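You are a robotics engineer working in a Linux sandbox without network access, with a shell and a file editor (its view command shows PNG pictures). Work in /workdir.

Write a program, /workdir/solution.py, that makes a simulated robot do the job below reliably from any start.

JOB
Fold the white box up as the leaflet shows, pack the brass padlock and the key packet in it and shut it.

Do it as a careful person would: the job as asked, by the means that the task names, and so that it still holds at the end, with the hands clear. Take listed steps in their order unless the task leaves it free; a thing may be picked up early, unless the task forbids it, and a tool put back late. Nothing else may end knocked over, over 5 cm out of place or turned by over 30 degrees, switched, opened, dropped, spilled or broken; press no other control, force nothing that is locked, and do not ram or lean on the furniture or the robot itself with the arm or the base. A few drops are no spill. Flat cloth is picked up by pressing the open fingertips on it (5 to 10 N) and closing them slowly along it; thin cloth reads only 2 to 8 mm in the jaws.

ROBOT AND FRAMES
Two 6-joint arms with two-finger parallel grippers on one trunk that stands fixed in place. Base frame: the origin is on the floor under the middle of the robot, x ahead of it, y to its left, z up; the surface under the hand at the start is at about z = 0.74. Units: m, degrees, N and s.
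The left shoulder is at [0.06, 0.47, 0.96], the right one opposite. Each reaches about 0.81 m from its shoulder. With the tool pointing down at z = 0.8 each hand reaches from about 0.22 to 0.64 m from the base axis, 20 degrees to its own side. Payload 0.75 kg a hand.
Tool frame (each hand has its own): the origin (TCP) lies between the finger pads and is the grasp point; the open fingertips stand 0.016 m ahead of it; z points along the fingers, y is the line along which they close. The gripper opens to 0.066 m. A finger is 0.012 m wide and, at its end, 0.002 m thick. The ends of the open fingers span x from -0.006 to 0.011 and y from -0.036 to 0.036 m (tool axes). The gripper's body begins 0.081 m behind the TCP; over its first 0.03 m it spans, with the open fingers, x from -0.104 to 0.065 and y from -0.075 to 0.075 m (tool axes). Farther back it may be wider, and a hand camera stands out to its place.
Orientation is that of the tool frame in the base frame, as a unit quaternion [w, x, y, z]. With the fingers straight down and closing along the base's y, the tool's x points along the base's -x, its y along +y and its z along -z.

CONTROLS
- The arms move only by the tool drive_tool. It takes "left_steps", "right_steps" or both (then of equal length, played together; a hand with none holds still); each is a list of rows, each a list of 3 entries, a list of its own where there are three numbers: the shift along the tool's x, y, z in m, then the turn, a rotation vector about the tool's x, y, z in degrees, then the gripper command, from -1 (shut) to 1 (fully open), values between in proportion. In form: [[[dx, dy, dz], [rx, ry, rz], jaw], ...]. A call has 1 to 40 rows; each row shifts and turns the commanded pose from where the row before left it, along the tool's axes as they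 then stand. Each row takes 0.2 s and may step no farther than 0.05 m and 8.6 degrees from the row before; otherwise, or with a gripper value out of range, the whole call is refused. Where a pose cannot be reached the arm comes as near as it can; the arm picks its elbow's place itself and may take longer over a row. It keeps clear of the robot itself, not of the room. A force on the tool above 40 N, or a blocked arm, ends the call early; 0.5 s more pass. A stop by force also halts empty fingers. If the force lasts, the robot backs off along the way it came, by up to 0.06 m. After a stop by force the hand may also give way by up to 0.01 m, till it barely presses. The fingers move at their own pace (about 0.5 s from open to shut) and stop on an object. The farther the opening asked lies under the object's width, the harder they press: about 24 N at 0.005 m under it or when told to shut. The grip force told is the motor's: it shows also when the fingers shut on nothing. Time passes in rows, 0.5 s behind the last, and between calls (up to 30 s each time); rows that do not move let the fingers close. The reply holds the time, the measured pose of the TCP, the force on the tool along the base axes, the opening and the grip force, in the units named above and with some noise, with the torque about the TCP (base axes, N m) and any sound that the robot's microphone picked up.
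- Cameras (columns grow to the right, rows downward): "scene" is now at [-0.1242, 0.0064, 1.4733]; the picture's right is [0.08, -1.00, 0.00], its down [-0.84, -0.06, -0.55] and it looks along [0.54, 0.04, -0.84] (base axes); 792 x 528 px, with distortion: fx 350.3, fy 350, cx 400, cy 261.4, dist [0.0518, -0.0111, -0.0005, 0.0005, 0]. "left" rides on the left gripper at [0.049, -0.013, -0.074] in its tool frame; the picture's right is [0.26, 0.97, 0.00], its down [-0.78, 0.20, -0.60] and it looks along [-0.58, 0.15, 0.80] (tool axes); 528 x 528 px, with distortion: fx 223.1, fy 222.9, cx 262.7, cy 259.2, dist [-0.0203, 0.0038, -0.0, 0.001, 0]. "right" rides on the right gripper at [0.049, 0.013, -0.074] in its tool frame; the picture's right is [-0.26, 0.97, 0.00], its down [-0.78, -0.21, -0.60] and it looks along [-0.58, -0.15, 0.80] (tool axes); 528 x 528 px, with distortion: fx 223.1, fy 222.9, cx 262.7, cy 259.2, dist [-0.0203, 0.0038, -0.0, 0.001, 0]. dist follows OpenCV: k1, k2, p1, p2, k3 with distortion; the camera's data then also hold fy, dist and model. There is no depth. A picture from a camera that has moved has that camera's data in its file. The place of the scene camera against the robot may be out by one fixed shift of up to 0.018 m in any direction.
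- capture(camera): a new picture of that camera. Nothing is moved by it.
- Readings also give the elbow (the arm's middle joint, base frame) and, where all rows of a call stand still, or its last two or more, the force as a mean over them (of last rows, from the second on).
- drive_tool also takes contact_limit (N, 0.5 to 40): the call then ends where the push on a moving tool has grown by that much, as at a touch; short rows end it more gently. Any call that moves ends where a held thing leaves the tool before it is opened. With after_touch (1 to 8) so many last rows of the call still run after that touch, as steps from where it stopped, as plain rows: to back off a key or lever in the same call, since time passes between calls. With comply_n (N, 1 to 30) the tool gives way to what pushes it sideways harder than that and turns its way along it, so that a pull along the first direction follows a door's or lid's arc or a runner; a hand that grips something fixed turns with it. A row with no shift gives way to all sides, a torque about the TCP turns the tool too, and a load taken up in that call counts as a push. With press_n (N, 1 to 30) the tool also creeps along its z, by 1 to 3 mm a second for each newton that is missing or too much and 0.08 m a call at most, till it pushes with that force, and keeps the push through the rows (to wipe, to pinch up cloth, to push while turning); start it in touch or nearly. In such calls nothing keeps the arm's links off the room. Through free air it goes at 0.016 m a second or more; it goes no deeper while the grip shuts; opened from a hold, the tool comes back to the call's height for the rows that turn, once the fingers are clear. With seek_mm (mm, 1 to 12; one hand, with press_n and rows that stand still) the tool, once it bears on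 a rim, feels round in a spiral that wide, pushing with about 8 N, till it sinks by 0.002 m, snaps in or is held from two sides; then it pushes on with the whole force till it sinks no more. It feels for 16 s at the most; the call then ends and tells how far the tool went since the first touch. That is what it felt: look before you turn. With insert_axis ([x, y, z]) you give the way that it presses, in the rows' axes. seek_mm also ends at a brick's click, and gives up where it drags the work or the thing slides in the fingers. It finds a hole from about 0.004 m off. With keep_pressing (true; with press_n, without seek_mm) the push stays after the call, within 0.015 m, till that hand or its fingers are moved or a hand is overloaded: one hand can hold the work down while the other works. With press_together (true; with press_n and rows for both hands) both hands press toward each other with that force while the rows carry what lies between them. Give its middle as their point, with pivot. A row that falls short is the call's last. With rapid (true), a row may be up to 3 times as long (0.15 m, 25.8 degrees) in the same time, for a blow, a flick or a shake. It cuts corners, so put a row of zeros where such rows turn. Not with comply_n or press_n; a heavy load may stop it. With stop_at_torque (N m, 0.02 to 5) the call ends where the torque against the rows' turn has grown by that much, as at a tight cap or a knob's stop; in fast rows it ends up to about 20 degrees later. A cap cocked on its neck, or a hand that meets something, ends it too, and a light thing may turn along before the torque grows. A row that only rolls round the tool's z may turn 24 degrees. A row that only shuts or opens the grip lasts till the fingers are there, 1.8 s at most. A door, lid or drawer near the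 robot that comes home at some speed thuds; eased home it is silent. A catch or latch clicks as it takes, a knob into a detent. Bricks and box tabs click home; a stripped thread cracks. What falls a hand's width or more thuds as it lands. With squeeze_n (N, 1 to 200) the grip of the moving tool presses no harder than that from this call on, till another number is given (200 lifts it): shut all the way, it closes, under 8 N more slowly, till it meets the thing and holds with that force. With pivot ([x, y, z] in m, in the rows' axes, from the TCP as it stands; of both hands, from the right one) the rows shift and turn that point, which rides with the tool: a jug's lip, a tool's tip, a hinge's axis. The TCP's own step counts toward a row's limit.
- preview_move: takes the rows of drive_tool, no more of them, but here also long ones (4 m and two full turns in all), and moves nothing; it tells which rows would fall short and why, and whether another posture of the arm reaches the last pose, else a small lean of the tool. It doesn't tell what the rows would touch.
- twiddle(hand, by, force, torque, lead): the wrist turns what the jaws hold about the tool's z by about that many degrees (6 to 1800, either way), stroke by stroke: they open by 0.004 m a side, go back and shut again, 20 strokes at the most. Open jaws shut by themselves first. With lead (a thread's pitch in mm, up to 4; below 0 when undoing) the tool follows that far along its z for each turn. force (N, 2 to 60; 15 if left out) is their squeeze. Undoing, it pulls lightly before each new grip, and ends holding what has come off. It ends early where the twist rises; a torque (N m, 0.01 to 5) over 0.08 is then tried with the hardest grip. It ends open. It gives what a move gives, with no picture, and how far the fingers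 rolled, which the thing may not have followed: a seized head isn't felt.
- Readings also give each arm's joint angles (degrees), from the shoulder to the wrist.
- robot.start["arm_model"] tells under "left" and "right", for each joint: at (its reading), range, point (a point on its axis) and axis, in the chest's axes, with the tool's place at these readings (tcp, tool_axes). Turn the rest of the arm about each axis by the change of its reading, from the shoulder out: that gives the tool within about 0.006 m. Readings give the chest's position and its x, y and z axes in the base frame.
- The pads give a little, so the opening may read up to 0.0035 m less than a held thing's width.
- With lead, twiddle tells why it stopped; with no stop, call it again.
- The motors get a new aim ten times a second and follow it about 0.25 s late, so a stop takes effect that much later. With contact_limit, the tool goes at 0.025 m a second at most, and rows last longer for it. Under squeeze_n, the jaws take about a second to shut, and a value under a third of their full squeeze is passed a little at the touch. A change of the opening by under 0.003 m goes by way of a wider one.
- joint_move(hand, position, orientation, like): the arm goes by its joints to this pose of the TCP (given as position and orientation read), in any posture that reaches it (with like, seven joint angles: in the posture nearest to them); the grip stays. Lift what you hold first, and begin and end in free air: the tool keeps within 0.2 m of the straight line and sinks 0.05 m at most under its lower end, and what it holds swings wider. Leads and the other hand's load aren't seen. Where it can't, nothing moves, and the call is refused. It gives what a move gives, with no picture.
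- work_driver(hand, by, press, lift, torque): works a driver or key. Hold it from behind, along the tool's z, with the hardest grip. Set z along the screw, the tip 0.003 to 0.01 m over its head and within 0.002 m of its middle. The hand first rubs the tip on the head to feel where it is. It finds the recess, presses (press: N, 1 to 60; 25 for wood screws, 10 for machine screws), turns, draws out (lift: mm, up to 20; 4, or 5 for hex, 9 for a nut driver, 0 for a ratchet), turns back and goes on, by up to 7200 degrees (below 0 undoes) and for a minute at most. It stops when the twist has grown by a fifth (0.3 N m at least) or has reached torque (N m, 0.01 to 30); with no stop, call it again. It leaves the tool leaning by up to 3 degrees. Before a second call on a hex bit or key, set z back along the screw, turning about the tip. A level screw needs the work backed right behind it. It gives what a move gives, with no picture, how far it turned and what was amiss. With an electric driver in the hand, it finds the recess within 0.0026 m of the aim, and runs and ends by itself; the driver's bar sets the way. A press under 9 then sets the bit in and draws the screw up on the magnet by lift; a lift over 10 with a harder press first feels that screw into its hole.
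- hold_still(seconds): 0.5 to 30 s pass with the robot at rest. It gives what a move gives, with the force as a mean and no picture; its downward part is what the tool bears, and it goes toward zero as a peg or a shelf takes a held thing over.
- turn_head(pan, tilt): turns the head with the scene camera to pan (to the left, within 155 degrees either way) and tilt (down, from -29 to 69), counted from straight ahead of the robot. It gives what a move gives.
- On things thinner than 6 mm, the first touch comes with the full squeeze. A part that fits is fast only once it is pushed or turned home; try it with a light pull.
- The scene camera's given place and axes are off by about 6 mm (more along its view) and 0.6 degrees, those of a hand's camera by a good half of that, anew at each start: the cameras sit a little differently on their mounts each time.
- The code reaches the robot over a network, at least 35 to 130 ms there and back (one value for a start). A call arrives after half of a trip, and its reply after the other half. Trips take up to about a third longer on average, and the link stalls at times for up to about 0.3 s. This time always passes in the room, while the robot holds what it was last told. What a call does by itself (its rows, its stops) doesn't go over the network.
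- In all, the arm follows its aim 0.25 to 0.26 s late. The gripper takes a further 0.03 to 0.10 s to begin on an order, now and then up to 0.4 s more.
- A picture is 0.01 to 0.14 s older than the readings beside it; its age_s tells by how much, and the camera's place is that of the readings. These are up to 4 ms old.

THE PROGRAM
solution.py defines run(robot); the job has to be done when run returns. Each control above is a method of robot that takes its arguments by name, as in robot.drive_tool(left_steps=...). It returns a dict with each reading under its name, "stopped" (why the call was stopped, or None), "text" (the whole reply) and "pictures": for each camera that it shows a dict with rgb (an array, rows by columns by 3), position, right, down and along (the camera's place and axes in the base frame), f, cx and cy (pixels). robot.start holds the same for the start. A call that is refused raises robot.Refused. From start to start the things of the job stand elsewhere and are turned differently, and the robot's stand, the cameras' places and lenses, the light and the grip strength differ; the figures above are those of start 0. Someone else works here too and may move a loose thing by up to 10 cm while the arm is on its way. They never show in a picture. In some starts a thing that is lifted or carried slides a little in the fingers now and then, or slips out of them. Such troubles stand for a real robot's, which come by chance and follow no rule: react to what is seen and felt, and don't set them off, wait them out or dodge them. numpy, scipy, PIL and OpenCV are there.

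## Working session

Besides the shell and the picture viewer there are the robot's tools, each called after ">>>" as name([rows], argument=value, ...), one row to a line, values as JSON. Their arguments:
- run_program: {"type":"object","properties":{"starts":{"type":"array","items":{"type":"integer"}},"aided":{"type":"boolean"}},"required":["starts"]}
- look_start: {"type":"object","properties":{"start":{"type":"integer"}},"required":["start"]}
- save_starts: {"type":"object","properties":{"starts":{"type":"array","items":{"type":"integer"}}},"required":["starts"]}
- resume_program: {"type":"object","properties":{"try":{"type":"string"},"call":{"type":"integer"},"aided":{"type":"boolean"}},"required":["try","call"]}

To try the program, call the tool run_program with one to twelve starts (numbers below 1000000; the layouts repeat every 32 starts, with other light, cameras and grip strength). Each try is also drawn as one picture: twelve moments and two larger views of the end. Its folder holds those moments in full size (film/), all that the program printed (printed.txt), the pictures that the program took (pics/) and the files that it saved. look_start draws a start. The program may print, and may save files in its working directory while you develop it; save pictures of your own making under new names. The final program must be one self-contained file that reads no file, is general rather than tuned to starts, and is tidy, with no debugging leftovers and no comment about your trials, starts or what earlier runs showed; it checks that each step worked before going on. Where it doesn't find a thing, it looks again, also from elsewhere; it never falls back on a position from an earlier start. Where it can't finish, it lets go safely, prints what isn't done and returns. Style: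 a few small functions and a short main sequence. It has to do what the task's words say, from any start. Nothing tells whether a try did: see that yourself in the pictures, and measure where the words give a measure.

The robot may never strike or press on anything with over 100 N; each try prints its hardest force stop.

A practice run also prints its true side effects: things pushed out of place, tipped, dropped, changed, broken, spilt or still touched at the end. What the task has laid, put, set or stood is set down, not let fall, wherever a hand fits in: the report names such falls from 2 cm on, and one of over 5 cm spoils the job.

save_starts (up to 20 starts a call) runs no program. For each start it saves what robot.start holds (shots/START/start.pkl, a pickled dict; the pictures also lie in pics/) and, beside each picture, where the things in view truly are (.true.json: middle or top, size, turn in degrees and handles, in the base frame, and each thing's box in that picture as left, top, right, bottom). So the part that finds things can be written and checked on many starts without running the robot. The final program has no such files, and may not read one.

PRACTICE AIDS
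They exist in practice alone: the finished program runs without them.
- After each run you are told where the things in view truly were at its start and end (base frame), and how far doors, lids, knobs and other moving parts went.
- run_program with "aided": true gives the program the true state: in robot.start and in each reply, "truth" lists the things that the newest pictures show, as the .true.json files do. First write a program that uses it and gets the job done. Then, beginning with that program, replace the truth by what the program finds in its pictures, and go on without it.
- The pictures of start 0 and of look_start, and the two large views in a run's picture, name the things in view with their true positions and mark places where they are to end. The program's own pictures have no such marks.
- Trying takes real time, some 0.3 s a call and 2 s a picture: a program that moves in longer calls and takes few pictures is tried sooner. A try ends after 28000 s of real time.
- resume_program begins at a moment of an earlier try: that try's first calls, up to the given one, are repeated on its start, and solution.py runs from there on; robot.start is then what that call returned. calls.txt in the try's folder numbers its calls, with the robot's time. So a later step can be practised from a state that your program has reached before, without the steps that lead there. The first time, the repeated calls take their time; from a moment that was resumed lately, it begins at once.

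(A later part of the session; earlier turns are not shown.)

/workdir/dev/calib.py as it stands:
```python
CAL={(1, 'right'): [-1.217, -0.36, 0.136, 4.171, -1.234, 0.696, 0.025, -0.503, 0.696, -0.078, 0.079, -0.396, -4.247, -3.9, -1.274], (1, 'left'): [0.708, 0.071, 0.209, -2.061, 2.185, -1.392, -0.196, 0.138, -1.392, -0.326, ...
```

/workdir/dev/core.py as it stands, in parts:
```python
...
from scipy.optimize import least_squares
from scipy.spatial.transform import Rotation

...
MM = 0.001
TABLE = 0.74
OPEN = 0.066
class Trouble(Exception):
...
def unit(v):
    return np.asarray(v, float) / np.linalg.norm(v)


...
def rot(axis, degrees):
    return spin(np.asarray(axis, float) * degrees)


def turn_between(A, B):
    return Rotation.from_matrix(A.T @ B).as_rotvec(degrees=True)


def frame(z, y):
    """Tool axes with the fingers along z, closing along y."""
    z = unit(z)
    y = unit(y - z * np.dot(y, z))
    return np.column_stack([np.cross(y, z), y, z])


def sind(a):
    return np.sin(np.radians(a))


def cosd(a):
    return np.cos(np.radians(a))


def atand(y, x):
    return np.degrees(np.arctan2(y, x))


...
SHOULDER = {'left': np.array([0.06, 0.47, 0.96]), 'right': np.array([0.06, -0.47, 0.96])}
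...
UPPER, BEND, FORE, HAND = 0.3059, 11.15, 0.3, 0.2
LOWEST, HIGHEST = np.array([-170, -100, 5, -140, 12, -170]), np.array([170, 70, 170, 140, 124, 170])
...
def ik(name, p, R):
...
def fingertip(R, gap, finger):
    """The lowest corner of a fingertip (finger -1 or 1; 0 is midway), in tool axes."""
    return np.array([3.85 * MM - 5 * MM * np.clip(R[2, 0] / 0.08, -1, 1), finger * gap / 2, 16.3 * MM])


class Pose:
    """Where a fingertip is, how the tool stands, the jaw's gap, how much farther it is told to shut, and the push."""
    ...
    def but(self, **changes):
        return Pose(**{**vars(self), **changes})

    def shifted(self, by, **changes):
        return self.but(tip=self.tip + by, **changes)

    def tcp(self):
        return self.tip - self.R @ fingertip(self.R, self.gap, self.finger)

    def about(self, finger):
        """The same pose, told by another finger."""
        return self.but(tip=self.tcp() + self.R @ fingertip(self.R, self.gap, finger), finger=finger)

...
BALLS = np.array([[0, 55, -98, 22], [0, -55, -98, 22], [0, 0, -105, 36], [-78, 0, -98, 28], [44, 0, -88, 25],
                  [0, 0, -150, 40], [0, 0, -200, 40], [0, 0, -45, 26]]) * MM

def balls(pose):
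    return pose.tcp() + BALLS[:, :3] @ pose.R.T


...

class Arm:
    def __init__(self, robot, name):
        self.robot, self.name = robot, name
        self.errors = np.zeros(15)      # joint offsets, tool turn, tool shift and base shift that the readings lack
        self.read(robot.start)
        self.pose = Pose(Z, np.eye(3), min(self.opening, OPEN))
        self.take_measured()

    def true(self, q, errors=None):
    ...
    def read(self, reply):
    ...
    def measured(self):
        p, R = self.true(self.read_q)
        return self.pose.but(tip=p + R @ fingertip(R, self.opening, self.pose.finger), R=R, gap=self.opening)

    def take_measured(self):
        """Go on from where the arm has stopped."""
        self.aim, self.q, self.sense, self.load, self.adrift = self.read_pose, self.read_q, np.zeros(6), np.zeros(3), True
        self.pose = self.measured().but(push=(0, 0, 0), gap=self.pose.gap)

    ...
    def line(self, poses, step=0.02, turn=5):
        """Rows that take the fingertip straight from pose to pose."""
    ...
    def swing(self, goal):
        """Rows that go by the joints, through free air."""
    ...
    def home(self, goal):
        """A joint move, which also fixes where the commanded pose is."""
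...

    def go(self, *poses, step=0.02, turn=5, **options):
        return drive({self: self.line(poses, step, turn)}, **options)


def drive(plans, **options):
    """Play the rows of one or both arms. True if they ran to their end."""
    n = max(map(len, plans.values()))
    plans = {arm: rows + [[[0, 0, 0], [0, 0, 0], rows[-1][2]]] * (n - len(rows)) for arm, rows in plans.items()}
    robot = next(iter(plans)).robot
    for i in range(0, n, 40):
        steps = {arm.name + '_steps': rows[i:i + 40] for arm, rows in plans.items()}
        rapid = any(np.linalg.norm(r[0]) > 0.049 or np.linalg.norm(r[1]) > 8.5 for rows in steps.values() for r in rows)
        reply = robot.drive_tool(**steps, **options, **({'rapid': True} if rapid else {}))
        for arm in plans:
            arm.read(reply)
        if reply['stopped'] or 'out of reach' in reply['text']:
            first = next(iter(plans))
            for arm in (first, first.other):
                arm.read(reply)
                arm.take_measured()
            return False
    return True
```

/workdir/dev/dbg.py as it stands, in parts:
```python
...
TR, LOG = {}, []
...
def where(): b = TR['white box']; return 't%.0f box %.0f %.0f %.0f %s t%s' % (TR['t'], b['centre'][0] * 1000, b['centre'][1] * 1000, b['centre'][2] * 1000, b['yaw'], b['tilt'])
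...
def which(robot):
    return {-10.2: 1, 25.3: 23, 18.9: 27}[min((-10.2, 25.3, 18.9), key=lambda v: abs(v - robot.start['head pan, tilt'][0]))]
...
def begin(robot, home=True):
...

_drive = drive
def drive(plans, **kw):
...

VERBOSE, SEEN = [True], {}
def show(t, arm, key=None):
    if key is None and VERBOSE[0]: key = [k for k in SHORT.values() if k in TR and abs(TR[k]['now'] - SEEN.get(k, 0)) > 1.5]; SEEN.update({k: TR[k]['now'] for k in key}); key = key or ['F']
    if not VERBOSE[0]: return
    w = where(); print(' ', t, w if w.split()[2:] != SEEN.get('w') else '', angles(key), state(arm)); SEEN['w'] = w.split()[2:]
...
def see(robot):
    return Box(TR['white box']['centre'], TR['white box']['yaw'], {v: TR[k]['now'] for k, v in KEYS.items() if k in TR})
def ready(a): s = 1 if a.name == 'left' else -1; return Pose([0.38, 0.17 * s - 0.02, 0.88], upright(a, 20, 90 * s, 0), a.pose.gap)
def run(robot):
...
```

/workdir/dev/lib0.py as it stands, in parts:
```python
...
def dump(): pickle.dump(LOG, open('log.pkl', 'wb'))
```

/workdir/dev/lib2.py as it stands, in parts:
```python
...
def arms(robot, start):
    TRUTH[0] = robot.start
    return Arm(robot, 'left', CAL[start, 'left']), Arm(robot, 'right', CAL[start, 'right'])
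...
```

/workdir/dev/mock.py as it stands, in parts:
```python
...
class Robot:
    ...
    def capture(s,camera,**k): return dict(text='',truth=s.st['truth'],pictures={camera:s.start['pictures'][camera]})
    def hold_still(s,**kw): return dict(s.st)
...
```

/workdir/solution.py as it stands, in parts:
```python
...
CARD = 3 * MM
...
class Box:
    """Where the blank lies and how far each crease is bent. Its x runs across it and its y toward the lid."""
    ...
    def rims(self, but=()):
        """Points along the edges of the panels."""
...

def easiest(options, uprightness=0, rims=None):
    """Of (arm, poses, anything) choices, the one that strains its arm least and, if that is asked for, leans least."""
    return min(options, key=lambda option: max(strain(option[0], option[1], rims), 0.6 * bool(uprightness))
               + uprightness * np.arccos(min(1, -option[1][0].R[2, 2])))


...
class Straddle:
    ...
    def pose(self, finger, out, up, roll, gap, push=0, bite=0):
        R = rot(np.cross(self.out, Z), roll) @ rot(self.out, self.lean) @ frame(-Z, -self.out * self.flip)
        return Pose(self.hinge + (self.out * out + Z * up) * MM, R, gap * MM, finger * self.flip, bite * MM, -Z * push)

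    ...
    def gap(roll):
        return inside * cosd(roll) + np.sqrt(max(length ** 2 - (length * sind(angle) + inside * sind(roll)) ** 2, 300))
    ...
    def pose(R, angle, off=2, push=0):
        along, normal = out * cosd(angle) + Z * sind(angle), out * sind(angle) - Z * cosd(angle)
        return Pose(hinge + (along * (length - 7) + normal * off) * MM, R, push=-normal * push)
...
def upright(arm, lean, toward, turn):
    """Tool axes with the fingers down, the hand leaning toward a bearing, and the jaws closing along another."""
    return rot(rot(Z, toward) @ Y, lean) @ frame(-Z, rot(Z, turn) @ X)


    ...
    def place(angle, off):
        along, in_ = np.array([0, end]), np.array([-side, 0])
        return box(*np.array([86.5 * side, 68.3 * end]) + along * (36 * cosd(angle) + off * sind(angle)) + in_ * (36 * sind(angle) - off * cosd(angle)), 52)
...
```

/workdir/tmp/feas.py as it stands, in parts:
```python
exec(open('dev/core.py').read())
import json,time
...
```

View /workdir/start0/pics/000_scene.png

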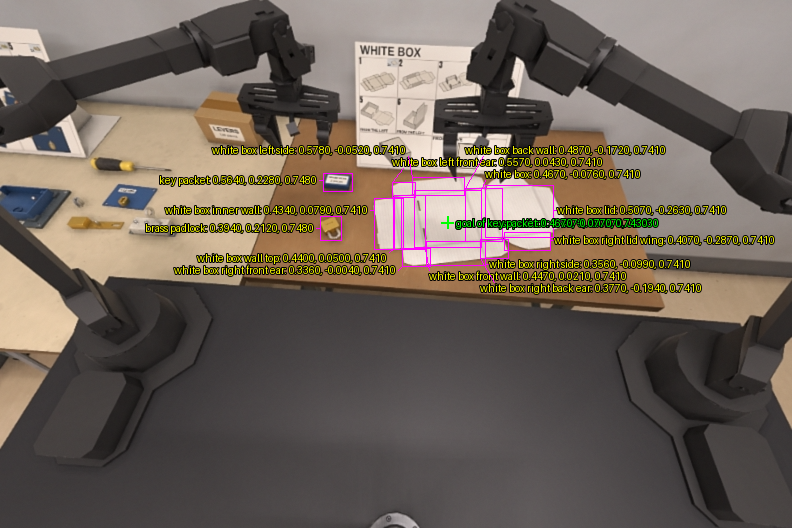

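```bash
cd /workdir && cp dev/ops.py dev/ops5.py && cp dev/core.py dev/core5.py && cp dev/dbg.py dev/dbg5.py && python3 - <<'E'
import re
s=open('dev/core.py').read()
a=s.index('def balls(pose):'); b=s.index('class Arm:')
s=s[:a]+'''def balls(*poses):
    return np.vstack([np.c_[pose.tcp() + BALLS[:, :3] @ pose.R.T, BALLS[:, 3]] for pose in poses])


def strain(arm, poses, rims=None, others=None):
    """How near these poses come to the arm's limits, the table, the robot's plate, given points and the other hand's poses.

    Under 1 is within bounds."""
    joints = [ik(arm.name, pose.tcp(), pose.R) for pose in poses]
    if any(q is None for q in joints):
        return 9
    q, hand = np.array(joints), balls(*poses)
    centres, radii = hand[:, :3], hand[:, 3]
    reach = max(np.linalg.norm(pose.tcp() - pose.R[:, 2] * HAND - SHOULDER[arm.name]) for pose in poses)
    parts = [(reach - 0.47) / 0.11, 1 - np.minimum(q - LOWEST, HIGHEST - q).min() / 25, np.ptp(q, axis=0).max() / 200,
             1 - ((centres[:, 2] - radii).min() - TABLE - 0.005) / 0.03,
             1 - (np.maximum(centres[:, 0] - 0.175, centres[:, 2] - 0.845) - radii).min() / 0.04]
    if rims is not None:
        body = hand[np.arange(len(hand)) % len(BALLS) < len(BALLS) - 1]
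        parts.append(1 - (cdist(body[:, :3], rims) - body[:, 3:]).min() / 0.04)
    if others:
        other = balls(*others)
        parts.append(1 - ((cdist(centres, other[:, :3]) - radii[:, None] - other[:, 3]).min() - 0.01) / 0.05)
    strain.parts = np.round(parts, 2)
    return max(parts)


'''+s[b:]
s=s.replace("from scipy.spatial.transform import Rotation","from scipy.spatial.distance import cdist\nfrom scipy.spatial.transform import Rotation")
s=s.replace('''def atand(y, x):''','''def heading(a):
    return np.array([cosd(a), sind(a)])


def atand(y, x):''')
s=s.replace("self.robot, self.name = robot, name\n","self.robot, self.name, self.outward = robot, name, Y * np.sign(SHOULDER[name][1])\n")
s=s.replace('''    def go(self, *poses''','''    def back_off(self):
        """Rows that take the hand up and away by eye, from wherever it has stopped."""
        p, R = self.aim
        steps = [Z * 0.02] * int(np.clip((TABLE + 0.12 - p[2]) / 0.02, 0, 6)) + [self.outward * 0.025] * (3 if p @ self.outward < 0.15 else 0)
        return [[(R.T @ step).tolist(), [0, 0, 0], self.opening_command()] for step in [Z * 0, Z * 0] + steps]

    def opening_command(self):
        return float(np.clip(max(self.pose.gap, self.opening + 0.02 * (self.grip > 2)) / (OPEN / 2) - 1, -1, 1))

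    def go(self, *poses''')
s=s.replace("""                arm.take_measured()
            return False
    return True""","""                arm.take_measured()
            raise Trouble('the arms were stopped: ' + str(reply['stopped'] or 'out of reach'))""").replace('"""Play the rows of one or both arms. True if they ran to their end."""','"""Play the rows of one or both arms."""')
open('dev/core.py','w').write(s)
o=open('dev/ops5.py').read()
head=o[:o.index('def easiest(')]
open('dev/box.py','w').write(head)
E
cat > dev/ops.py <<'E'
# ---------------------------------------------------------------- moves

def easiest(arm, ways, rims=None, others=None, upright=0.3):
    """Of some lists of poses, the one that strains the arm least and, where that is little, leans and turns least."""
    def cost(way):
        return (max(strain(arm, way[::max(1, len(way) // 4)] + way[-1:], rims, others), 0.5)
                + upright * np.arccos(min(1, -way[0].R[2, 2])) + np.linalg.norm(turn_between(arm.pose.R, way[0].R)) / 3000)
    way = min(ways, key=cost)
    PLAN.append('%s%.2f' % (arm.name[0], strain(arm, way, rims, others)) + ('' if strain.parts.max() < 0.9 else str(strain.parts)))
    return way


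def travel(*moves, clear=0.1):
    """Take each (arm, pose) there through free air. A hand that has to turn does so on its own side."""
    plans = {}
    for arm, goal in moves:
        arm.load = np.zeros(3)
        here, there = (pose.shifted(Z * max(0, TABLE + clear - pose.tip[2]), push=(0, 0, 0)) for pose in (arm.pose, goal))
        turns = np.linalg.norm(turn_between(here.R, there.R)) > 30
        away, back = (pose.shifted(arm.outward * turns * np.clip(0.14 - pose.tip @ arm.outward, 0, 0.1)) for pose in (here, there))
        plans[arm] = arm.line([here, away], step=0.035) + arm.swing(back) + arm.line([there], step=0.035) + arm.line([goal], step=0.025)
    drive(plans)


def regain(arms):
    """After a stop: take both hands out of the work and fix where they are told to be."""
    for attempt in range(3):
        try:
            drive({arm: arm.back_off() for arm in arms}, squeeze_n=200)
            break
        except Trouble:
            pass
    for arm in arms:
        arm.home(arm.measured().but(push=(0, 0, 0)))


def leaning(lean, toward, jaws):
    """Tool axes with the fingers down, the hand leaning toward a bearing, and the jaws closing along another."""
    return rot(rot(Z, toward) @ Y, lean) @ frame(-Z, rot(Z, jaws) @ X)


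def holding(arm, places, rims, others):
    """The easiest pose with the shut fingertips on one of these places, clear of the other hand's way."""
    to = SHOULDER[arm.name] - places[0]
    return easiest(arm, ([Pose(place, leaning(lean, toward, toward + jaws))] for place in places for lean in (25, 35, 45)
                         for toward in atand(to[1], to[0]) + np.array([-40, -20, 0, 20, 40]) for jaws in (0, 90, 180, 270)),
                   rims, others[::3] + others[-1:], 0.1)[0]


def hold_down(arm, pose, worker, start):
    """Bring both hands to their places and pin the card, bracing against the other's push."""
    travel((arm, pose.shifted(Z * 0.012)), (worker, start))
    arm.go(pose, pose.but(push=-20 * Z), pose.but(push=-20 * Z + 4 * unit(start.tip - pose.tip)), step=0.006)


class Across:
    """Poses with the jaws across a crease. Places are in mm and pushes in N, as (outward, upward) from the crease."""

    def __init__(self, place, out, flip, lean):
        self.place, self.flip, self.plane = place, flip, np.column_stack([out, Z])
        self.axis, self.R = np.cross(out, Z), rot(out, lean) @ frame(-Z, -out * flip)

    def __call__(self, tip, roll, push=(0, 0), gap=66, bite=0):
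        """The pose of the outer fingertip."""
        return Pose(self.place + self.plane @ tip * MM, rot(self.axis, roll) @ self.R, gap * MM, -self.flip, bite * MM, self.plane @ push)

    def nudge(self, length, roll):
        """Down on the table beside a flap, and against its edge."""
        return [self((length + 9, 12), roll), self((length + 9, -1.5), roll), self((length + 8, -1.5), roll, (0, -4)),
                self((length, -1.5), roll, (-4, -4)), self((length, -1.5), roll, (-12, -4))]

    def sweep(self, lengths, width, angles, roll):
        """The finger's pad lifts a flap by its edge, slips under it and takes it over with its tip."""
        for a in angles:
            slipped = 12 * np.clip((a - 45) / (45 + roll), 0, 1)
            edge = sum(length * heading(a * (i + 1) / len(lengths)) for i, length in enumerate(lengths)) + 1.5 * heading(a - 90)
            bending = width * np.interp(a / len(lengths), (0, 13, 180), (0, 0.73, 4.7)) / (sum(lengths) - slipped)
            yield self(edge - slipped * heading(max(a, 90 + roll)), roll, bending * heading(a + 90) - np.interp(a, (55, 90), (10, 5)) * heading(a))


def acrosses(places, out, leans=range(-40, 41, 10)):
    return [Across(place, out, flip, lean) for place in places for flip in (1, -1) for lean in leans]


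def crease(arm, box, places, out, lengths, width, top, pins, extra=0, seconds=4):
    """While the other hand pins the blank, fold a flap far over, so that it springs back to upright."""
    angles = [6, *range(14, top - 5, 11), top]
    way = easiest(arm, (at.nudge(sum(lengths), -6) + list(at.sweep(lengths, width, angles, -6)) for at in acrosses(places, out)),
                  box.rims(), [Pose(pins[0], leaning(40, 90 * arm.other.outward[1], 0))])
    hold_down(arm.other, holding(arm.other, pins, box.rims(), way), arm, way[0])
    for i, j in ((1, 5), (5, 9), (9, 13), (13, 99)) if VERBOSE[0] else ((1, 99),):
        arm.go(*way[i:j], step=0.01)
        show('sweep', arm)
    for push in np.arange(4, extra + 1, 4):
        if np.linalg.norm(arm.force) < 32:
            arm.go(way[-1].but(push=way[-1].push - Z * push))
    arm.robot.hold_still(seconds=seconds)
    show('pressed', arm)
    back = [pose.but(push=(0, 0, 0)) for pose in way[-2:-9:-2]]
    arm.go(*back, back[-1].shifted(out * 0.015 + Z * 0.02))


def raise_side(arm, box, side):
    toward = np.sign(box.y @ arm.outward)
    crease(arm, box, [box(86.5 * side, y * toward, 1.5) for y in (20, 40)], box.x * side, [53], 137, 148,
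           [box(-15 * side, -y * toward, 3) for y in (45, 60)], 12, 10)


def wall_grip(box, side, along, flip, lean):
    """A pose with the open jaws round a standing side."""
    out = box.x * side
    return Pose(box(87 * side, along, 28), rot(out, lean) @ frame(-Z, out * flip), 0.046)


def gripped(pose):
    return pose.but(gap=CARD, bite=0.01)


def slide(arm, box, side, goal):
    """Take a standing side and slide the blank to the goal."""
    here, there = easiest(arm, ([wall_grip(b, side, along, flip, lean) for b in (box, goal)]
                                for along in (-30, 0, 30) for flip in (1, -1) for lean in range(-40, 41, 10)))
    travel((arm, here))
    arm.go(*[gripped(here)] * 3, gripped(there), step=0.012, turn=3, squeeze_n=200)
    arm.go(there, there, there.shifted(Z * 0.06))


def fold_ear(arm, box, side, end, gap):
    """While the other hand holds the side, one finger takes its ear round, and the jaws pinch it to this gap."""
    def way(flip, lean):
        R = rot(box.x, -lean * end) @ frame(-Z, -box.x * side * flip)
        return [Pose(box((86.5 - u) * side, (68.3 + v) * end, 36), R, g * MM, flip) for u, v, g in (
            (-36, 30, 0), (-8, 36, 0), (14, 36, 24), (32, 22, 52), (38, 0, 52), (36, -18, 52), (25 + gap / 2, -32, 52), (gap - 1.5, -32, gap))]
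    grips = [wall_grip(box, side, -12 * end, flip, lean * end * side) for flip in (1, -1) for lean in (25, 30, 35, 40)]
    poses = easiest(arm, (way(flip, lean) for flip in (1, -1) for lean in (20, 25, 30, 35)), None, grips[2:3])
    grip, = easiest(arm.other, ([grip] for grip in grips), None, poses)
    travel((arm.other, grip), (arm, poses[0]))
    arm.other.go(*[gripped(grip)] * 3, squeeze_n=200)
    arm.go(*poses[1:-1], step=0.012)
    show('swept', arm)
    arm.go(poses[-1])
    arm.robot.hold_still(seconds=3)
    show('pinched', arm)
    arm.go(*poses[-2:-6:-1], step=0.015)
    arm.other.go(grip, grip)


def crease_inner(arm, box):
    crease(arm, box, [box(0, -124.7, 1.5)], -box.y, [6.8, 51.1], 170, 160, [box(0, y, 3) for y in (35, 50)])


def roll_in(arm, box):
    """One finger stands the front wall up, and the other rolls the inner wall over the ears until its tabs click."""
    def way(at):
        poses = [at((72, 30), -40), at((68, -0.5), -40), at((66, -0.5), -40, (0, -3)), at((55, -0.5), -40, (-8, -2))]
        poses += [at(55 * heading(a - 1), -40, 3 * heading(a + 90) - 6 * heading(a)) for a in (10, 22, 36)]
        poses += [at((60, 14), -40), at((60, 2), -40), at((45, 3), -40)]
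        return poses + [at(45 * heading(a - 2), roll, a / 10 * heading(a + 90)) for a, roll in ((25, -40), (45, -37), (65, -31), (80, -27), (88, -25))] + [
            at((1.5, z), roll, push, gap, bite) for z, roll, push, gap, bite in (
                (44, -21, (-8, -2), 52, 0), (42, -12, (-4, -8), 46, 0), (39, -3, (-5, -10), 42, 0), (32, 0, (-7, -11), 38, 1),
                (25, 0, (-8, -9), 31, 2), (22, 0, (-8, -3), 20, 3), (22, 0, (-8, 0), 10, 8))]
    poses = easiest(arm, map(way, acrosses([box(0, -71.6, 1.5)], -box.y, (-10, 0, 10))), None, [arm.other.pose])
    travel((arm, poses[0]))
    for i, j in ((1, 4), (4, 7), (7, 10), (10, 15), *((k, k + 1) for k in range(15, 22))):
        arm.go(*poses[i:j], step=0.008, squeeze_n=200)
        show('r%d' % j, arm)
    last = poses[-1]
    arm.go(last, last)
    show('end', arm)
    free = last.about(0).but(gap=0.03, bite=0, push=(0, 0, 0))
    arm.go(free, free, free.shifted(Z * 0.06))


def grasps(place, yaw):
    """Poses with the open jaws round a thing, closing along a bearing."""
    for flip, lean in itertools.product((0, 180), range(-40, 41, 10)):
        jaw = rot(Z, yaw + flip) @ X
        yield Pose([place[0], place[1], TABLE + 0.004], rot(jaw, lean) @ frame(-Z, jaw), OPEN), flip, lean
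E
python3 - <<'E'
s=open('/workdir/dev/dbg.py').read()
a=s.index('_drive = drive'); b=s.index('VERBOSE, SEEN')
s=s[:a]+s[b:]
a=s.index('def ready(a)')
s=s[:a]+'''PLAN, DATA = [], []
def viewing(a, box):
    s = a.outward[1]
    return Pose([box.centre[0] - 0.03, box.centre[1] + 0.17 * s, 0.89], leaning(5, 90 * s, 0 if s < 0 else 180), OPEN)
def look(robot, L, R, tag='', shots=True):
    box = see(robot)
    travel(*((a, viewing(a, box)) for a in (L, R)))
    if shots:
        pics = {c: robot.capture(camera=c)['pictures'][c] for c in ('left', 'right', 'scene')}
        DATA.append(dict(tag=tag, pics=pics, q={a.name: a.read_q for a in (L, R)}, read={a.name: a.read_pose for a in (L, R)}, opening={a.name: a.opening for a in (L, R)}, truth=dict(TR)))
    print(tag, where(), angles(), ' '.join(PLAN)); PLAN.clear()
    return see(robot)
def run(robot):
    try: main(robot)
    except Trouble as e: print('TROUBLE', e, where(), angles(), ' '.join(PLAN))
    finally:
        if DATA: pickle.dump(DATA, open('data.pkl', 'wb'))
def resume(robot):
    robot, L, R = begin(robot, False)
    for a in (L, R): a.home(a.pose.shifted(Z * 0.01))
    return robot, L, R
def attempt(L, R, f, *a, **k):
    try: f(*a, **k); return True
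    except Trouble as e:
        print('TROUBLE', f.__name__, e, where(), angles()); regain((L, R)); return False
def move(robot, L, name, off, goal, high=0.03, up=0):
    t = TR[name]
    a, b = easiest(L, ([a, b] for a, f, l in grasps(t['centre'], t['yaw'] + off) for b, f2, l2 in grasps(goal, 0) if l == l2))
    travel((L, a))
    b = b.shifted(Z * up)
    L.go(*[a.but(gap=0.04, bite=0.04)] * 3, squeeze_n=200)
    L.go(a.but(gap=0.04, bite=0.04).shifted(Z * high), b.but(gap=0.04, bite=0.04).shifted(Z * high), b.but(gap=0.04, bite=0.04))
    L.go(b.but(gap=0.054), b.but(gap=0.054), b.but(gap=0.054).shifted(Z * 0.07))
'''
open('/workdir/dev/dbg.py','w').write(s)
E
cat > mk.sh <<'E'
#!/bin/sh
cd /workdir; cat dev/core.py dev/calib.py dev/dbg.py dev/box.py dev/ops.py "$@" > solution.py
E
cat > dev/h1.py <<'E'
def main(robot):
    robot, L, R = begin(robot)
    S = which(robot)
    for n, off, g in (('brass padlock', 0, (0.46, 0.27)), ('key packet', 90, (0.33, 0.27))):
        move(robot, L, n, off, g)
    box = look(robot, L, R, 'flat')
    attempt(L, R, raise_side, R, box, 1)
    box = look(robot, L, R, 'R')
    if TR['R']['now'] < 50 and TR['t']: return
    slide(R, box, 1, Box([0.395, -0.02], 180))
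    box = look(robot, L, R, 'slid', False)
    attempt(L, R, raise_side, R, box, -1)
    box = look(robot, L, R, 'L')
    if TR['L']['now'] < 50 and TR['t']: return
    VERBOSE[0] = False
    for side in (1, -1):
        for arm, end in ((R, 1), (L, -1)):
            attempt(L, R, fold_ear, arm, see(robot), side, end, {1: 12, 23: 10, 27: 14}[S])
        box = look(robot, L, R, 'ears')
    VERBOSE[0] = True
    attempt(L, R, crease_inner, L, box)
    attempt(L, R, roll_in, L, see(robot))
    box = look(robot, L, R, 'front')
E
sed -i 's/^wrap(.slide.,slid).*/wrap("slide",slid); wrap("raise_side",lambda a,b,s:setnow(**{"R" if s>0 else "L":88})); wrap("fold_ear",lambda a,b,s,e,*k:setnow(**{("r" if s>0 else "l")+("b" if e>0 else "f"):88}))/' dev/mock.py
./mk.sh dev/h1.py; for s in 1 23 27; do python3 dev/mock.py $s v | grep -v '^  ' | cut -c1-330; done
```

```text
flat t0 box 422 -65 741 173.0 t0  l0.39 l0.44
R t0 box 422 -65 741 173.0 t0 R=88 r0.66 l0.47
slid t0 box 395 -20 740 180 t0 R=88 r0.37
L t0 box 395 -20 740 180 t0 R=88 L=88 r0.72 l0.12
ears t0 box 395 -20 740 180 t0 R=88 L=88 rf=88 rb=88 r0.56 l0.51 l0.86 r0.51
ears t0 box 395 -20 740 180 t0 R=88 L=88 rf=88 lf=88 rb=88 lb=88 r0.86 l0.66 l0.57 r0.52
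front t0 box 395 -20 740 180 t0 R=88 L=88 rf=88 lf=88 rb=88 lb=88 l0.53 r0.35 l0.65
ok rows 743
left [ -58.  -13.   65.  -93.   17. -133.] [-16.  54. 124.  12.  68. 144.]
right [ 16. -10.  61.  -7.  24.  -1.] [ 62.  59. 128.  81.  73. 155.]
flat t0 box 424 -49 741 -173.0 t0  l0.12 l0.27
R t0 box 424 -49 741 -173.0 t0 R=88 r0.64 l0.50
slid t0 box 395 -20 740 180 t0 R=88 r0.37
L t0 box 395 -20 740 180 t0 R=88 L=88 r0.72 l0.12
ears t0 box 395 -20 740 180 t0 R=88 L=88 rf=88 rb=88 r0.56 l0.51 l0.86 r0.51
ears t0 box 395 -20 740 180 t0 R=88 L=88 rf=88 lf=88 rb=88 lb=88 r0.86 l0.66 l0.57 r0.52
front t0 box 395 -20 740 180 t0 R=88 L=88 rf=88 lf=88 rb=88 lb=88 l0.53 r0.35 l0.65
ok rows 729
left [ -56.  -10.   60.  -91.   24. -130.] [-14.  56. 122.   8.  73. 145.]
right [ 16. -10.  59.  -3.  26.  -4.] [ 61.  60. 127.  80.  74. 147.]
flat t0 box 407 -38 741 -168.0 t0  l0.12 l0.59
R t0 box 407 -38 741 -168.0 t0 R=88 r0.62 l0.41
slid t0 box 395 -20 740 180 t0 R=88 r0.37
L t0 box 395 -20 740 180 t0 R=88 L=88 r0.72 l0.12
ears t0 box 395 -20 740 180 t0 R=88 L=88 rf=88 rb=88 r0.56 l0.51 l0.86 r0.51
ears t0 box 395 -20 740 180 t0 R=88 L=88 rf=88 lf=88 rb=88 r0.86 l0.66 l0.56 r0.52
front t0 box 395 -20 740 180 t0 R=88 L=88 rf=88 lf=88 rb=88 l0.53 r0.35 l0.65
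ok rows 743
left [ -58.  -13.   66.  -92.   17. -137.] [-16.  53. 124.  44.  74. 146.]
right [ 13. -12.  62.   2.  22.  -1.] [ 60.  58. 129.  88.  72. 150.]
```

>>> run_program(starts=[1,23,27], aided=true)

```text
start 1: the program ran to its end; ended at 60 s after 30 calls; force stops 0; side effects: none; picture: runs/047_start1/film.png
truly, at the start (base frame, m): white box middle [0.422, -0.065, 0.741], turned 173.0 degrees; brass padlock middle [0.492, 0.198, 0.748], turned 16.0 degrees; white box inside top [0.422, -0.066, 0.743], turned 173.0 degrees; key packet middle [0.41, 0.216, 0.748], turned 3.0 degrees; white box right side middle [0.31, -0.051, 0.741], turned to -0.0 degrees (shut 90.0, open 0.0); white box inner wall middle [0.441, 0.092, 0.741], turned to -0.0 degrees (shut 90.0, open 0.0); white box right back ear middle [0.298, -0.148, 0.741], turned to 0.0 degrees (shut 90.0, open 0.0); white box right front ear middle [0.322, 0.046, 0.741], turned to -0.0 degrees (shut 90.0, open 0.0); white box back wall middle [0.41, -0.162, 0.741], turned to -0.0 degrees (shut 90.0, open 0.0); white box wall top middle [0.438, 0.063, 0.741], turned to -0.0 degrees (shut 90.0, open 0.0); white box front wall middle [0.434, 0.033, 0.741], turned to -0.0 degrees (shut 90.0, open 0.0); white box right lid wing middle [0.298, -0.245, 0.741], turned to 0.0 degrees (shut 90.0, open 0.0); white box left side middle [0.535, -0.078, 0.741], turned to -0.0 degrees (shut 90.0, open 0.0); white box lid middle [0.399, -0.254, 0.741], turned to 0.0 degrees (shut 90.0, open 0.0); white box left back ear middle [0.523, -0.175, 0.741], turned to 0.0 degrees (shut 90.0, open 0.0); white box left front ear middle [0.546, 0.019, 0.741], turned to -0.0 degrees (shut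 90.0, open 0.0)
truly, at the end (base frame, m): white box middle [0.418, -0.063, 0.742], turned 175.0 degrees; brass padlock middle [0.463, 0.269, 0.748], turned -9.0 degrees; white box inside top [0.417, -0.065, 0.743], turned 175.0 degrees; key packet middle [0.332, 0.267, 0.748], turned 90.0 degrees; white box lid middle [0.402, -0.254, 0.742], turned to 0.0 degrees (shut 90.0, open 0.0); white box inner wall middle [0.43, 0.094, 0.742], turned to -0.0 degrees (shut 90.0, open 0.0); white box wall top middle [0.428, 0.065, 0.742], turned to -0.0 degrees (shut 90.0, open 0.0); white box back wall middle [0.41, -0.161, 0.742], turned to -0.0 degrees (shut 90.0, open 0.0); white box front wall middle [0.426, 0.035, 0.742], turned to 0.3 degrees (shut 90.0, open 0.0); white box right lid wing middle [0.3, -0.249, 0.742], turned to 0.1 degrees (shut 90.0, open 0.0); white box right front ear middle [0.313, 0.043, 0.742], turned to 0.0 degrees (shut 90.0, open 0.0); white box lid flap middle [0.395, -0.342, 0.741], turned to 0.0 degrees (shut 90.0, open 0.0); white box left lid wing middle [0.504, -0.265, 0.742], turned to 0.0 degrees (shut 90.0, open 0.0); white box right back ear middle [0.297, -0.151, 0.742], turned to 0.0 degrees (shut 90.0, open 0.0); white box left back ear middle [0.522, -0.169, 0.742], turned to 0.0 degrees (shut 90.0, open 0.0); white box left front ear middle [0.538, 0.025, 0.742], turned to 0.3 degrees (shut 90.0, open 0.0)
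truly, parts that move: white box right side turns from 90 (shut) to 0 (open) degrees: -0 at the start, -0 to -0 on the way, 0 at the end; white box inner wall turns from 90 (shut) to 0 (open) degrees: -0 at the start, -0 to -0 on the way, -0 at the end; white box right back ear turns from 90 (shut) to 0 (open) degrees: 0 at the start, 0 to 0 on the way, 0 at the end; white box right front ear turns from 90 (shut) to 0 (open) degrees: -0 at the start, -0 to -0 on the way, 0 at the end; white box back wall turns from 90 (shut) to 0 (open) degrees: -0 at the start, -0 to -0 on the way, -0 at the end; white box wall top turns from 90 (shut) to 0 (open) degrees: -0 at the start, -0 to -0 on the way, -0 at the end; white box front wall turns from 90 (shut) to 0 (open) degrees: -0 at the start, -0 to 0.3 on the way, 0.3 at the end; white box right lid wing turns from 90 (shut) to 0 (open) degrees: 0 at the start, 0 to 0.1 on the way, 0.1 at the end
flat t28 box 422 -65 741 173.0 t0  l0.39 l0.44
  sweep t36 box 423 -65 741 173.0 t0 F=0 r e[ 2 -4  0] r[-1  0  0] F[-16  -8   4] g65.9/0
  sweep t38 box 425 -66 741 174.0 t0 F=0 r e[ 23 -13   1] r[ 0 -1 -2] F[ 0 -1 -7] g65.9/0
  sweep  F=0 r e[ 19 -15  -2] r[ 0 -1 -2] F[-6 -9  2] g65.9/0
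  sweep t41 box 424 -66 741 174.0 t0 F=0 r e[  0 -12 -13] r[-1  1  0] F[-7 -8  4] g65.9/0
  pressed  F=0 r e[ -2 -15 -22] r[-2  2  0] F[-1 -1  2] g65.8/0
R t60 box 418 -63 742 175.0 t0  r0.66 l0.47

start 23: the program ran to its end; ended at 61 s after 30 calls; force stops 0; side effects: none; picture: runs/047_start23/film.png
truly, at the start (base frame, m): white box middle [0.424, -0.049, 0.741], turned -173.0 degrees; brass padlock middle [0.382, 0.335, 0.748], turned -17.0 degrees; white box inside top [0.424, -0.051, 0.743], turned -173.0 degrees; key packet middle [0.422, 0.204, 0.748], turned -35.0 degrees; white box right side middle [0.312, -0.062, 0.741], turned to -0.0 degrees (shut 90.0, open 0.0); white box right front ear middle [0.3, 0.034, 0.741], turned to -0.0 degrees (shut 90.0, open 0.0); white box right back ear middle [0.323, -0.159, 0.741], turned to 0.0 degrees (shut 90.0, open 0.0); white box front wall middle [0.413, 0.048, 0.741], turned to -0.0 degrees (shut 90.0, open 0.0); white box back wall middle [0.436, -0.147, 0.741], turned to -0.0 degrees (shut 90.0, open 0.0); white box wall top middle [0.409, 0.078, 0.741], turned to -0.0 degrees (shut 90.0, open 0.0); white box inner wall middle [0.406, 0.107, 0.741], turned to -0.0 degrees (shut 90.0, open 0.0); white box left side middle [0.536, -0.036, 0.741], turned to -0.0 degrees (shut 90.0, open 0.0); white box right lid wing middle [0.345, -0.254, 0.741], turned to 0.0 degrees (shut 90.0, open 0.0); white box left front ear middle [0.525, 0.061, 0.741], turned to -0.0 degrees (shut 90.0, open 0.0); white box lid middle [0.446, -0.239, 0.741], turned to -0.0 degrees (shut 90.0, open 0.0); white box left back ear middle [0.548, -0.133, 0.741], turned to 0.0 degrees (shut 90.0, open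 0.0)
truly, at the end (base frame, m): white box middle [0.42, -0.047, 0.742], turned -169.0 degrees; brass padlock middle [0.457, 0.27, 0.748], turned 0.0 degrees; white box inside top [0.421, -0.048, 0.743], turned -169.0 degrees; key packet middle [0.329, 0.271, 0.748], turned -90.0 degrees; white box inner wall middle [0.391, 0.108, 0.742], turned to -0.0 degrees (shut 90.0, open 0.0); white box wall top middle [0.397, 0.079, 0.742], turned to -0.0 degrees (shut 90.0, open 0.0); white box right lid wing middle [0.356, -0.256, 0.742], turned to 0.0 degrees (shut 90.0, open 0.0); white box lid middle [0.456, -0.235, 0.742], turned to 0.0 degrees (shut 90.0, open 0.0); white box front wall middle [0.402, 0.05, 0.742], turned to 0.4 degrees (shut 90.0, open 0.0); white box back wall middle [0.439, -0.143, 0.742], turned to -0.0 degrees (shut 90.0, open 0.0); white box right back ear middle [0.327, -0.163, 0.742], turned to 0.0 degrees (shut 90.0, open 0.0); white box left front ear middle [0.513, 0.07, 0.742], turned to 0.5 degrees (shut 90.0, open 0.0); white box lid flap middle [0.472, -0.321, 0.742], turned to 0.0 degrees (shut 90.0, open 0.0); white box right front ear middle [0.291, 0.028, 0.742], turned to 0.1 degrees (shut 90.0, open 0.0); white box left lid wing middle [0.557, -0.219, 0.742], turned to 0.0 degrees (shut 90.0, open 0.0); white box right side middle [0.309, -0.067, 0.742], turned to 1.5 degrees (shut 90.0, open 0.0)
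truly, parts that move: white box right side turns from 90 (shut) to 0 (open) degrees: -0 at the start, -0 to 1.5 on the way, 1.5 at the end; white box right front ear turns from 90 (shut) to 0 (open) degrees: -0 at the start, -0 to 0.1 on the way, 0.1 at the end; white box right back ear turns from 90 (shut) to 0 (open) degrees: 0 at the start, 0 to 0 on the way, 0 at the end; white box front wall turns from 90 (shut) to 0 (open) degrees: -0 at the start, -0 to 0.5 on the way, 0.4 at the end; white box back wall turns from 90 (shut) to 0 (open) degrees: -0 at the start, -0 to -0 on the way, -0 at the end; white box wall top turns from 90 (shut) to 0 (open) degrees: -0 at the start, -0 to -0 on the way, -0 at the end; white box inner wall turns from 90 (shut) to 0 (open) degrees: -0 at the start, -0 to -0 on the way, -0 at the end; white box left side turns from 90 (shut) to 0 (open) degrees: -0 at the start, -0 to 0.1 on the way, 0.1 at the end
flat t29 box 424 -49 741 -173.0 t0  l0.12 l0.27
  sweep t37 box 425 -49 741 -173.0 t0 F=0 r e[ 2 -1 -1] r[0 0 0] F[-18 -11   7] g66.0/0
  sweep t38 box 428 -49 741 -171.0 t0 F=0 r e[ 23 -10   1] r[ 1 -1 -1] F[ 0  0 -7] g66.0/0
  sweep  F=0 r e[ 19 -11  -1] r[ 0 -1 -1] F[-8 -8  2] g66.0/0
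  sweep  F=0 r e[  0 -11 -12] r[-1  1  0] F[-8 -8  4] g66.0/0
  pressed t55 box 428 -50 741 -171.0 t0 F=0 r e[ -2 -15 -22] r[-2  1  0] F[-5 -6  6] g65.5/0
R t60 box 420 -47 742 -169.0 t0 R=2 r0.64 l0.50

start 27: the program ran to its end; ended at 62 s after 30 calls; force stops 0; side effects: none; picture: runs/047_start27/film.png
truly, at the start (base frame, m): white box middle [0.407, -0.038, 0.741], turned -168.0 degrees; brass padlock middle [0.44, 0.208, 0.748], turned -31.0 degrees; white box inside top [0.407, -0.039, 0.743], turned -168.0 degrees; key packet middle [0.602, 0.157, 0.748], turned -13.0 degrees; white box inner wall middle [0.374, 0.117, 0.741], turned to -0.0 degrees (shut 90.0, open 0.0); white box wall top middle [0.38, 0.088, 0.741], turned to -0.0 degrees (shut 90.0, open 0.0); white box front wall middle [0.386, 0.059, 0.741], turned to -0.0 degrees (shut 90.0, open 0.0); white box left front ear middle [0.497, 0.081, 0.741], turned to -0.0 degrees (shut 90.0, open 0.0); white box right front ear middle [0.276, 0.034, 0.741], turned to -0.0 degrees (shut 90.0, open 0.0); white box right side middle [0.296, -0.061, 0.741], turned to -0.0 degrees (shut 90.0, open 0.0); white box right back ear middle [0.316, -0.157, 0.741], turned to 0.0 degrees (shut 90.0, open 0.0); white box back wall middle [0.427, -0.134, 0.741], turned to -0.0 degrees (shut 90.0, open 0.0); white box left side middle [0.517, -0.014, 0.741], turned to -0.0 degrees (shut 90.0, open 0.0); white box right lid wing middle [0.347, -0.249, 0.741], turned to 0.0 degrees (shut 90.0, open 0.0); lever key middle [0.366, 0.527, 0.781], turned -90.0 degrees; white box lid middle [0.447, -0.225, 0.741], turned to 0.0 degrees (shut 90.0, open 0.0)
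truly, at the end (base frame, m): white box middle [0.402, -0.032, 0.741], turned -165.0 degrees; brass padlock middle [0.459, 0.273, 0.748], turned 0.0 degrees; white box inside top [0.402, -0.034, 0.743], turned -165.0 degrees; key packet middle [0.329, 0.27, 0.748], turned 90.0 degrees; white box inner wall middle [0.36, 0.12, 0.742], turned to -0.0 degrees (shut 90.0, open 0.0); white box wall top middle [0.368, 0.091, 0.742], turned to -0.0 degrees (shut 90.0, open 0.0); white box right lid wing middle [0.354, -0.247, 0.742], turned to 0.0 degrees (shut 90.0, open 0.0); white box lid middle [0.452, -0.217, 0.742], turned to -0.0 degrees (shut 90.0, open 0.0); white box front wall middle [0.376, 0.062, 0.742], turned to 0.0 degrees (shut 90.0, open 0.0); white box right back ear middle [0.318, -0.156, 0.742], turned to 0.2 degrees (shut 90.0, open 0.0); white box back wall middle [0.427, -0.127, 0.742], turned to 0.0 degrees (shut 90.0, open 0.0); white box left front ear middle [0.485, 0.091, 0.742], turned to 0.1 degrees (shut 90.0, open 0.0); white box lid flap middle [0.475, -0.302, 0.741], turned to 0.0 degrees (shut 90.0, open 0.0); white box right front ear middle [0.267, 0.032, 0.742], turned to 0.2 degrees (shut 90.0, open 0.0); white box left lid wing middle [0.551, -0.193, 0.742], turned to 0.0 degrees (shut 90.0, open 0.0); white box right side middle [0.292, -0.062, 0.742], turned to 0.3 degrees (shut 90.0, open 0.0)
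truly, parts that move: white box inner wall turns from 90 (shut) to 0 (open) degrees: -0 at the start, -0 to -0 on the way, -0 at the end; white box wall top turns from 90 (shut) to 0 (open) degrees: -0 at the start, -0 to -0 on the way, -0 at the end; white box front wall turns from 90 (shut) to 0 (open) degrees: -0 at the start, -0 to 0.1 on the way, 0 at the end; white box left front ear turns from 90 (shut) to 0 (open) degrees: -0 at the start, -0 to 0.1 on the way, 0.1 at the end; white box right front ear turns from 90 (shut) to 0 (open) degrees: -0 at the start, -0 to 0.2 on the way, 0.2 at the end; white box right side turns from 90 (shut) to 0 (open) degrees: -0 at the start, -0 to 0.3 on the way, 0.3 at the end; white box right back ear turns from 90 (shut) to 0 (open) degrees: 0 at the start, 0 to 0.2 on the way, 0.2 at the end; white box back wall turns from 90 (shut) to 0 (open) degrees: -0 at the start, -0 to -0 on the way, 0 at the end
flat t32 box 407 -38 741 -168.0 t0  l0.12 l0.59
  sweep t39 box 409 -36 741 -167.0 t0 F=0 r e[ 5 -1  0] r[ 0 -1  0] F[-13  -6   9] g66.1/0
  sweep t40 box 410 -36 741 -166.0 t0 F=0 r e[24 -5  3] r[ 1 -2 -3] F[ 0  0 -8] g66.1/0
  sweep  F=0 r e[18 -9  0] r[ 0 -1 -2] F[-7 -6  2] g66.1/0
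  sweep  F=0 r e[  0 -11 -13] r[-2  0  0] F[-8 -7  3] g66.1/0
  pressed  F=0 r e[ -3 -14 -22] r[-2  1  0] F[-1  1  5] g66.0/0
R t62 box 402 -32 741 -165.0 t0  r0.62 l0.41
```

```bash
cd /workdir && cat > dev/h2.py <<'E'
def trial(robot, arm, side, P, roll, steps, key, pause=None):
    box = see(robot)
    def way(at):
        ps = at.nudge(53, roll); ps[-1] = at((53, -1.5), roll, (-P, -4))
        return ps + [at(53 * heading(a) + 1.5 * heading(a - 90), roll, min(a / 7, 2.5) * heading(a + 90) - P * heading(a)) for a in sum(steps, [])]
    w = easiest(arm, map(way, acrosses([box(86.5 * side, 15, 1.5)], box.x * side)), None, [Pose(box(-15 * side, -50, 3), leaning(40, 90, 0))])
    hold_down(arm.other, holding(arm.other, [box(-15 * side, -50, 3)], None, w), arm, w[0])
    arm.other.go(arm.other.pose.but(push=arm.other.pose.push - 4 * Z))
    arm.go(*w[1:5], step=0.01)
    def rep():
        m = arm.measured(); a = TR[key]['now']; d = (m.tip - box(86.5 * side, 15, 0)) * 1000
        return '%.1f(%.0f,%.1f)' % (a, d @ box.x * side - 53 * cosd(a), d[2] - 53 * sind(a))
    out = [rep()]; i = 5
    for s in steps:
        arm.go(*w[i:i + len(s)], step=0.03); i += len(s)
        out.append('%d:' % s[-1] + rep())
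        if s[-1] == pause:
            arm.go(*[w[i - 1]] * 12); out.append('w:' + rep())
    print(key, 'P', P, 'roll', roll, 'tilt %.0f' % np.degrees(np.arccos(-w[0].R[2, 2])), ' '.join(out), where())
    arm.go(w[0].shifted(Z * 0.03))
    travel((arm.other, viewing(arm.other, box)), (arm, viewing(arm, box)))
    print(' ->', angles([key]))
def main(robot):
    robot, L, R = begin(robot)
    S = which(robot)
    fine = [[a] for a in (3, 6, 9, 12, 15, 18, 22, 26, 32)]
    if S == 1:
        attempt(L, R, trial, robot, R, 1, 10, -6, fine, 'R', 9)
        attempt(L, R, trial, robot, R, 1, 14, -6, [[12, 28], [40]], 'R')
        attempt(L, R, trial, robot, R, -1, 12, -6, fine, 'L', 9)
    if S == 23:
        attempt(L, R, trial, robot, R, 1, 18, -6, fine, 'R', 9)
        attempt(L, R, trial, robot, R, -1, 12, 5, fine, 'L', 9)
    if S == 27:
        attempt(L, R, trial, robot, R, 1, 12, -15, fine, 'R', 9)
        attempt(L, R, trial, robot, R, -1, 12, -20, fine, 'L', 9)
E
./mk.sh dev/h2.py; for s in 1 23 27; do python3 dev/mock.py $s | head -1; done
```

```text
ok rows 290
ok rows 184
ok rows 124
```

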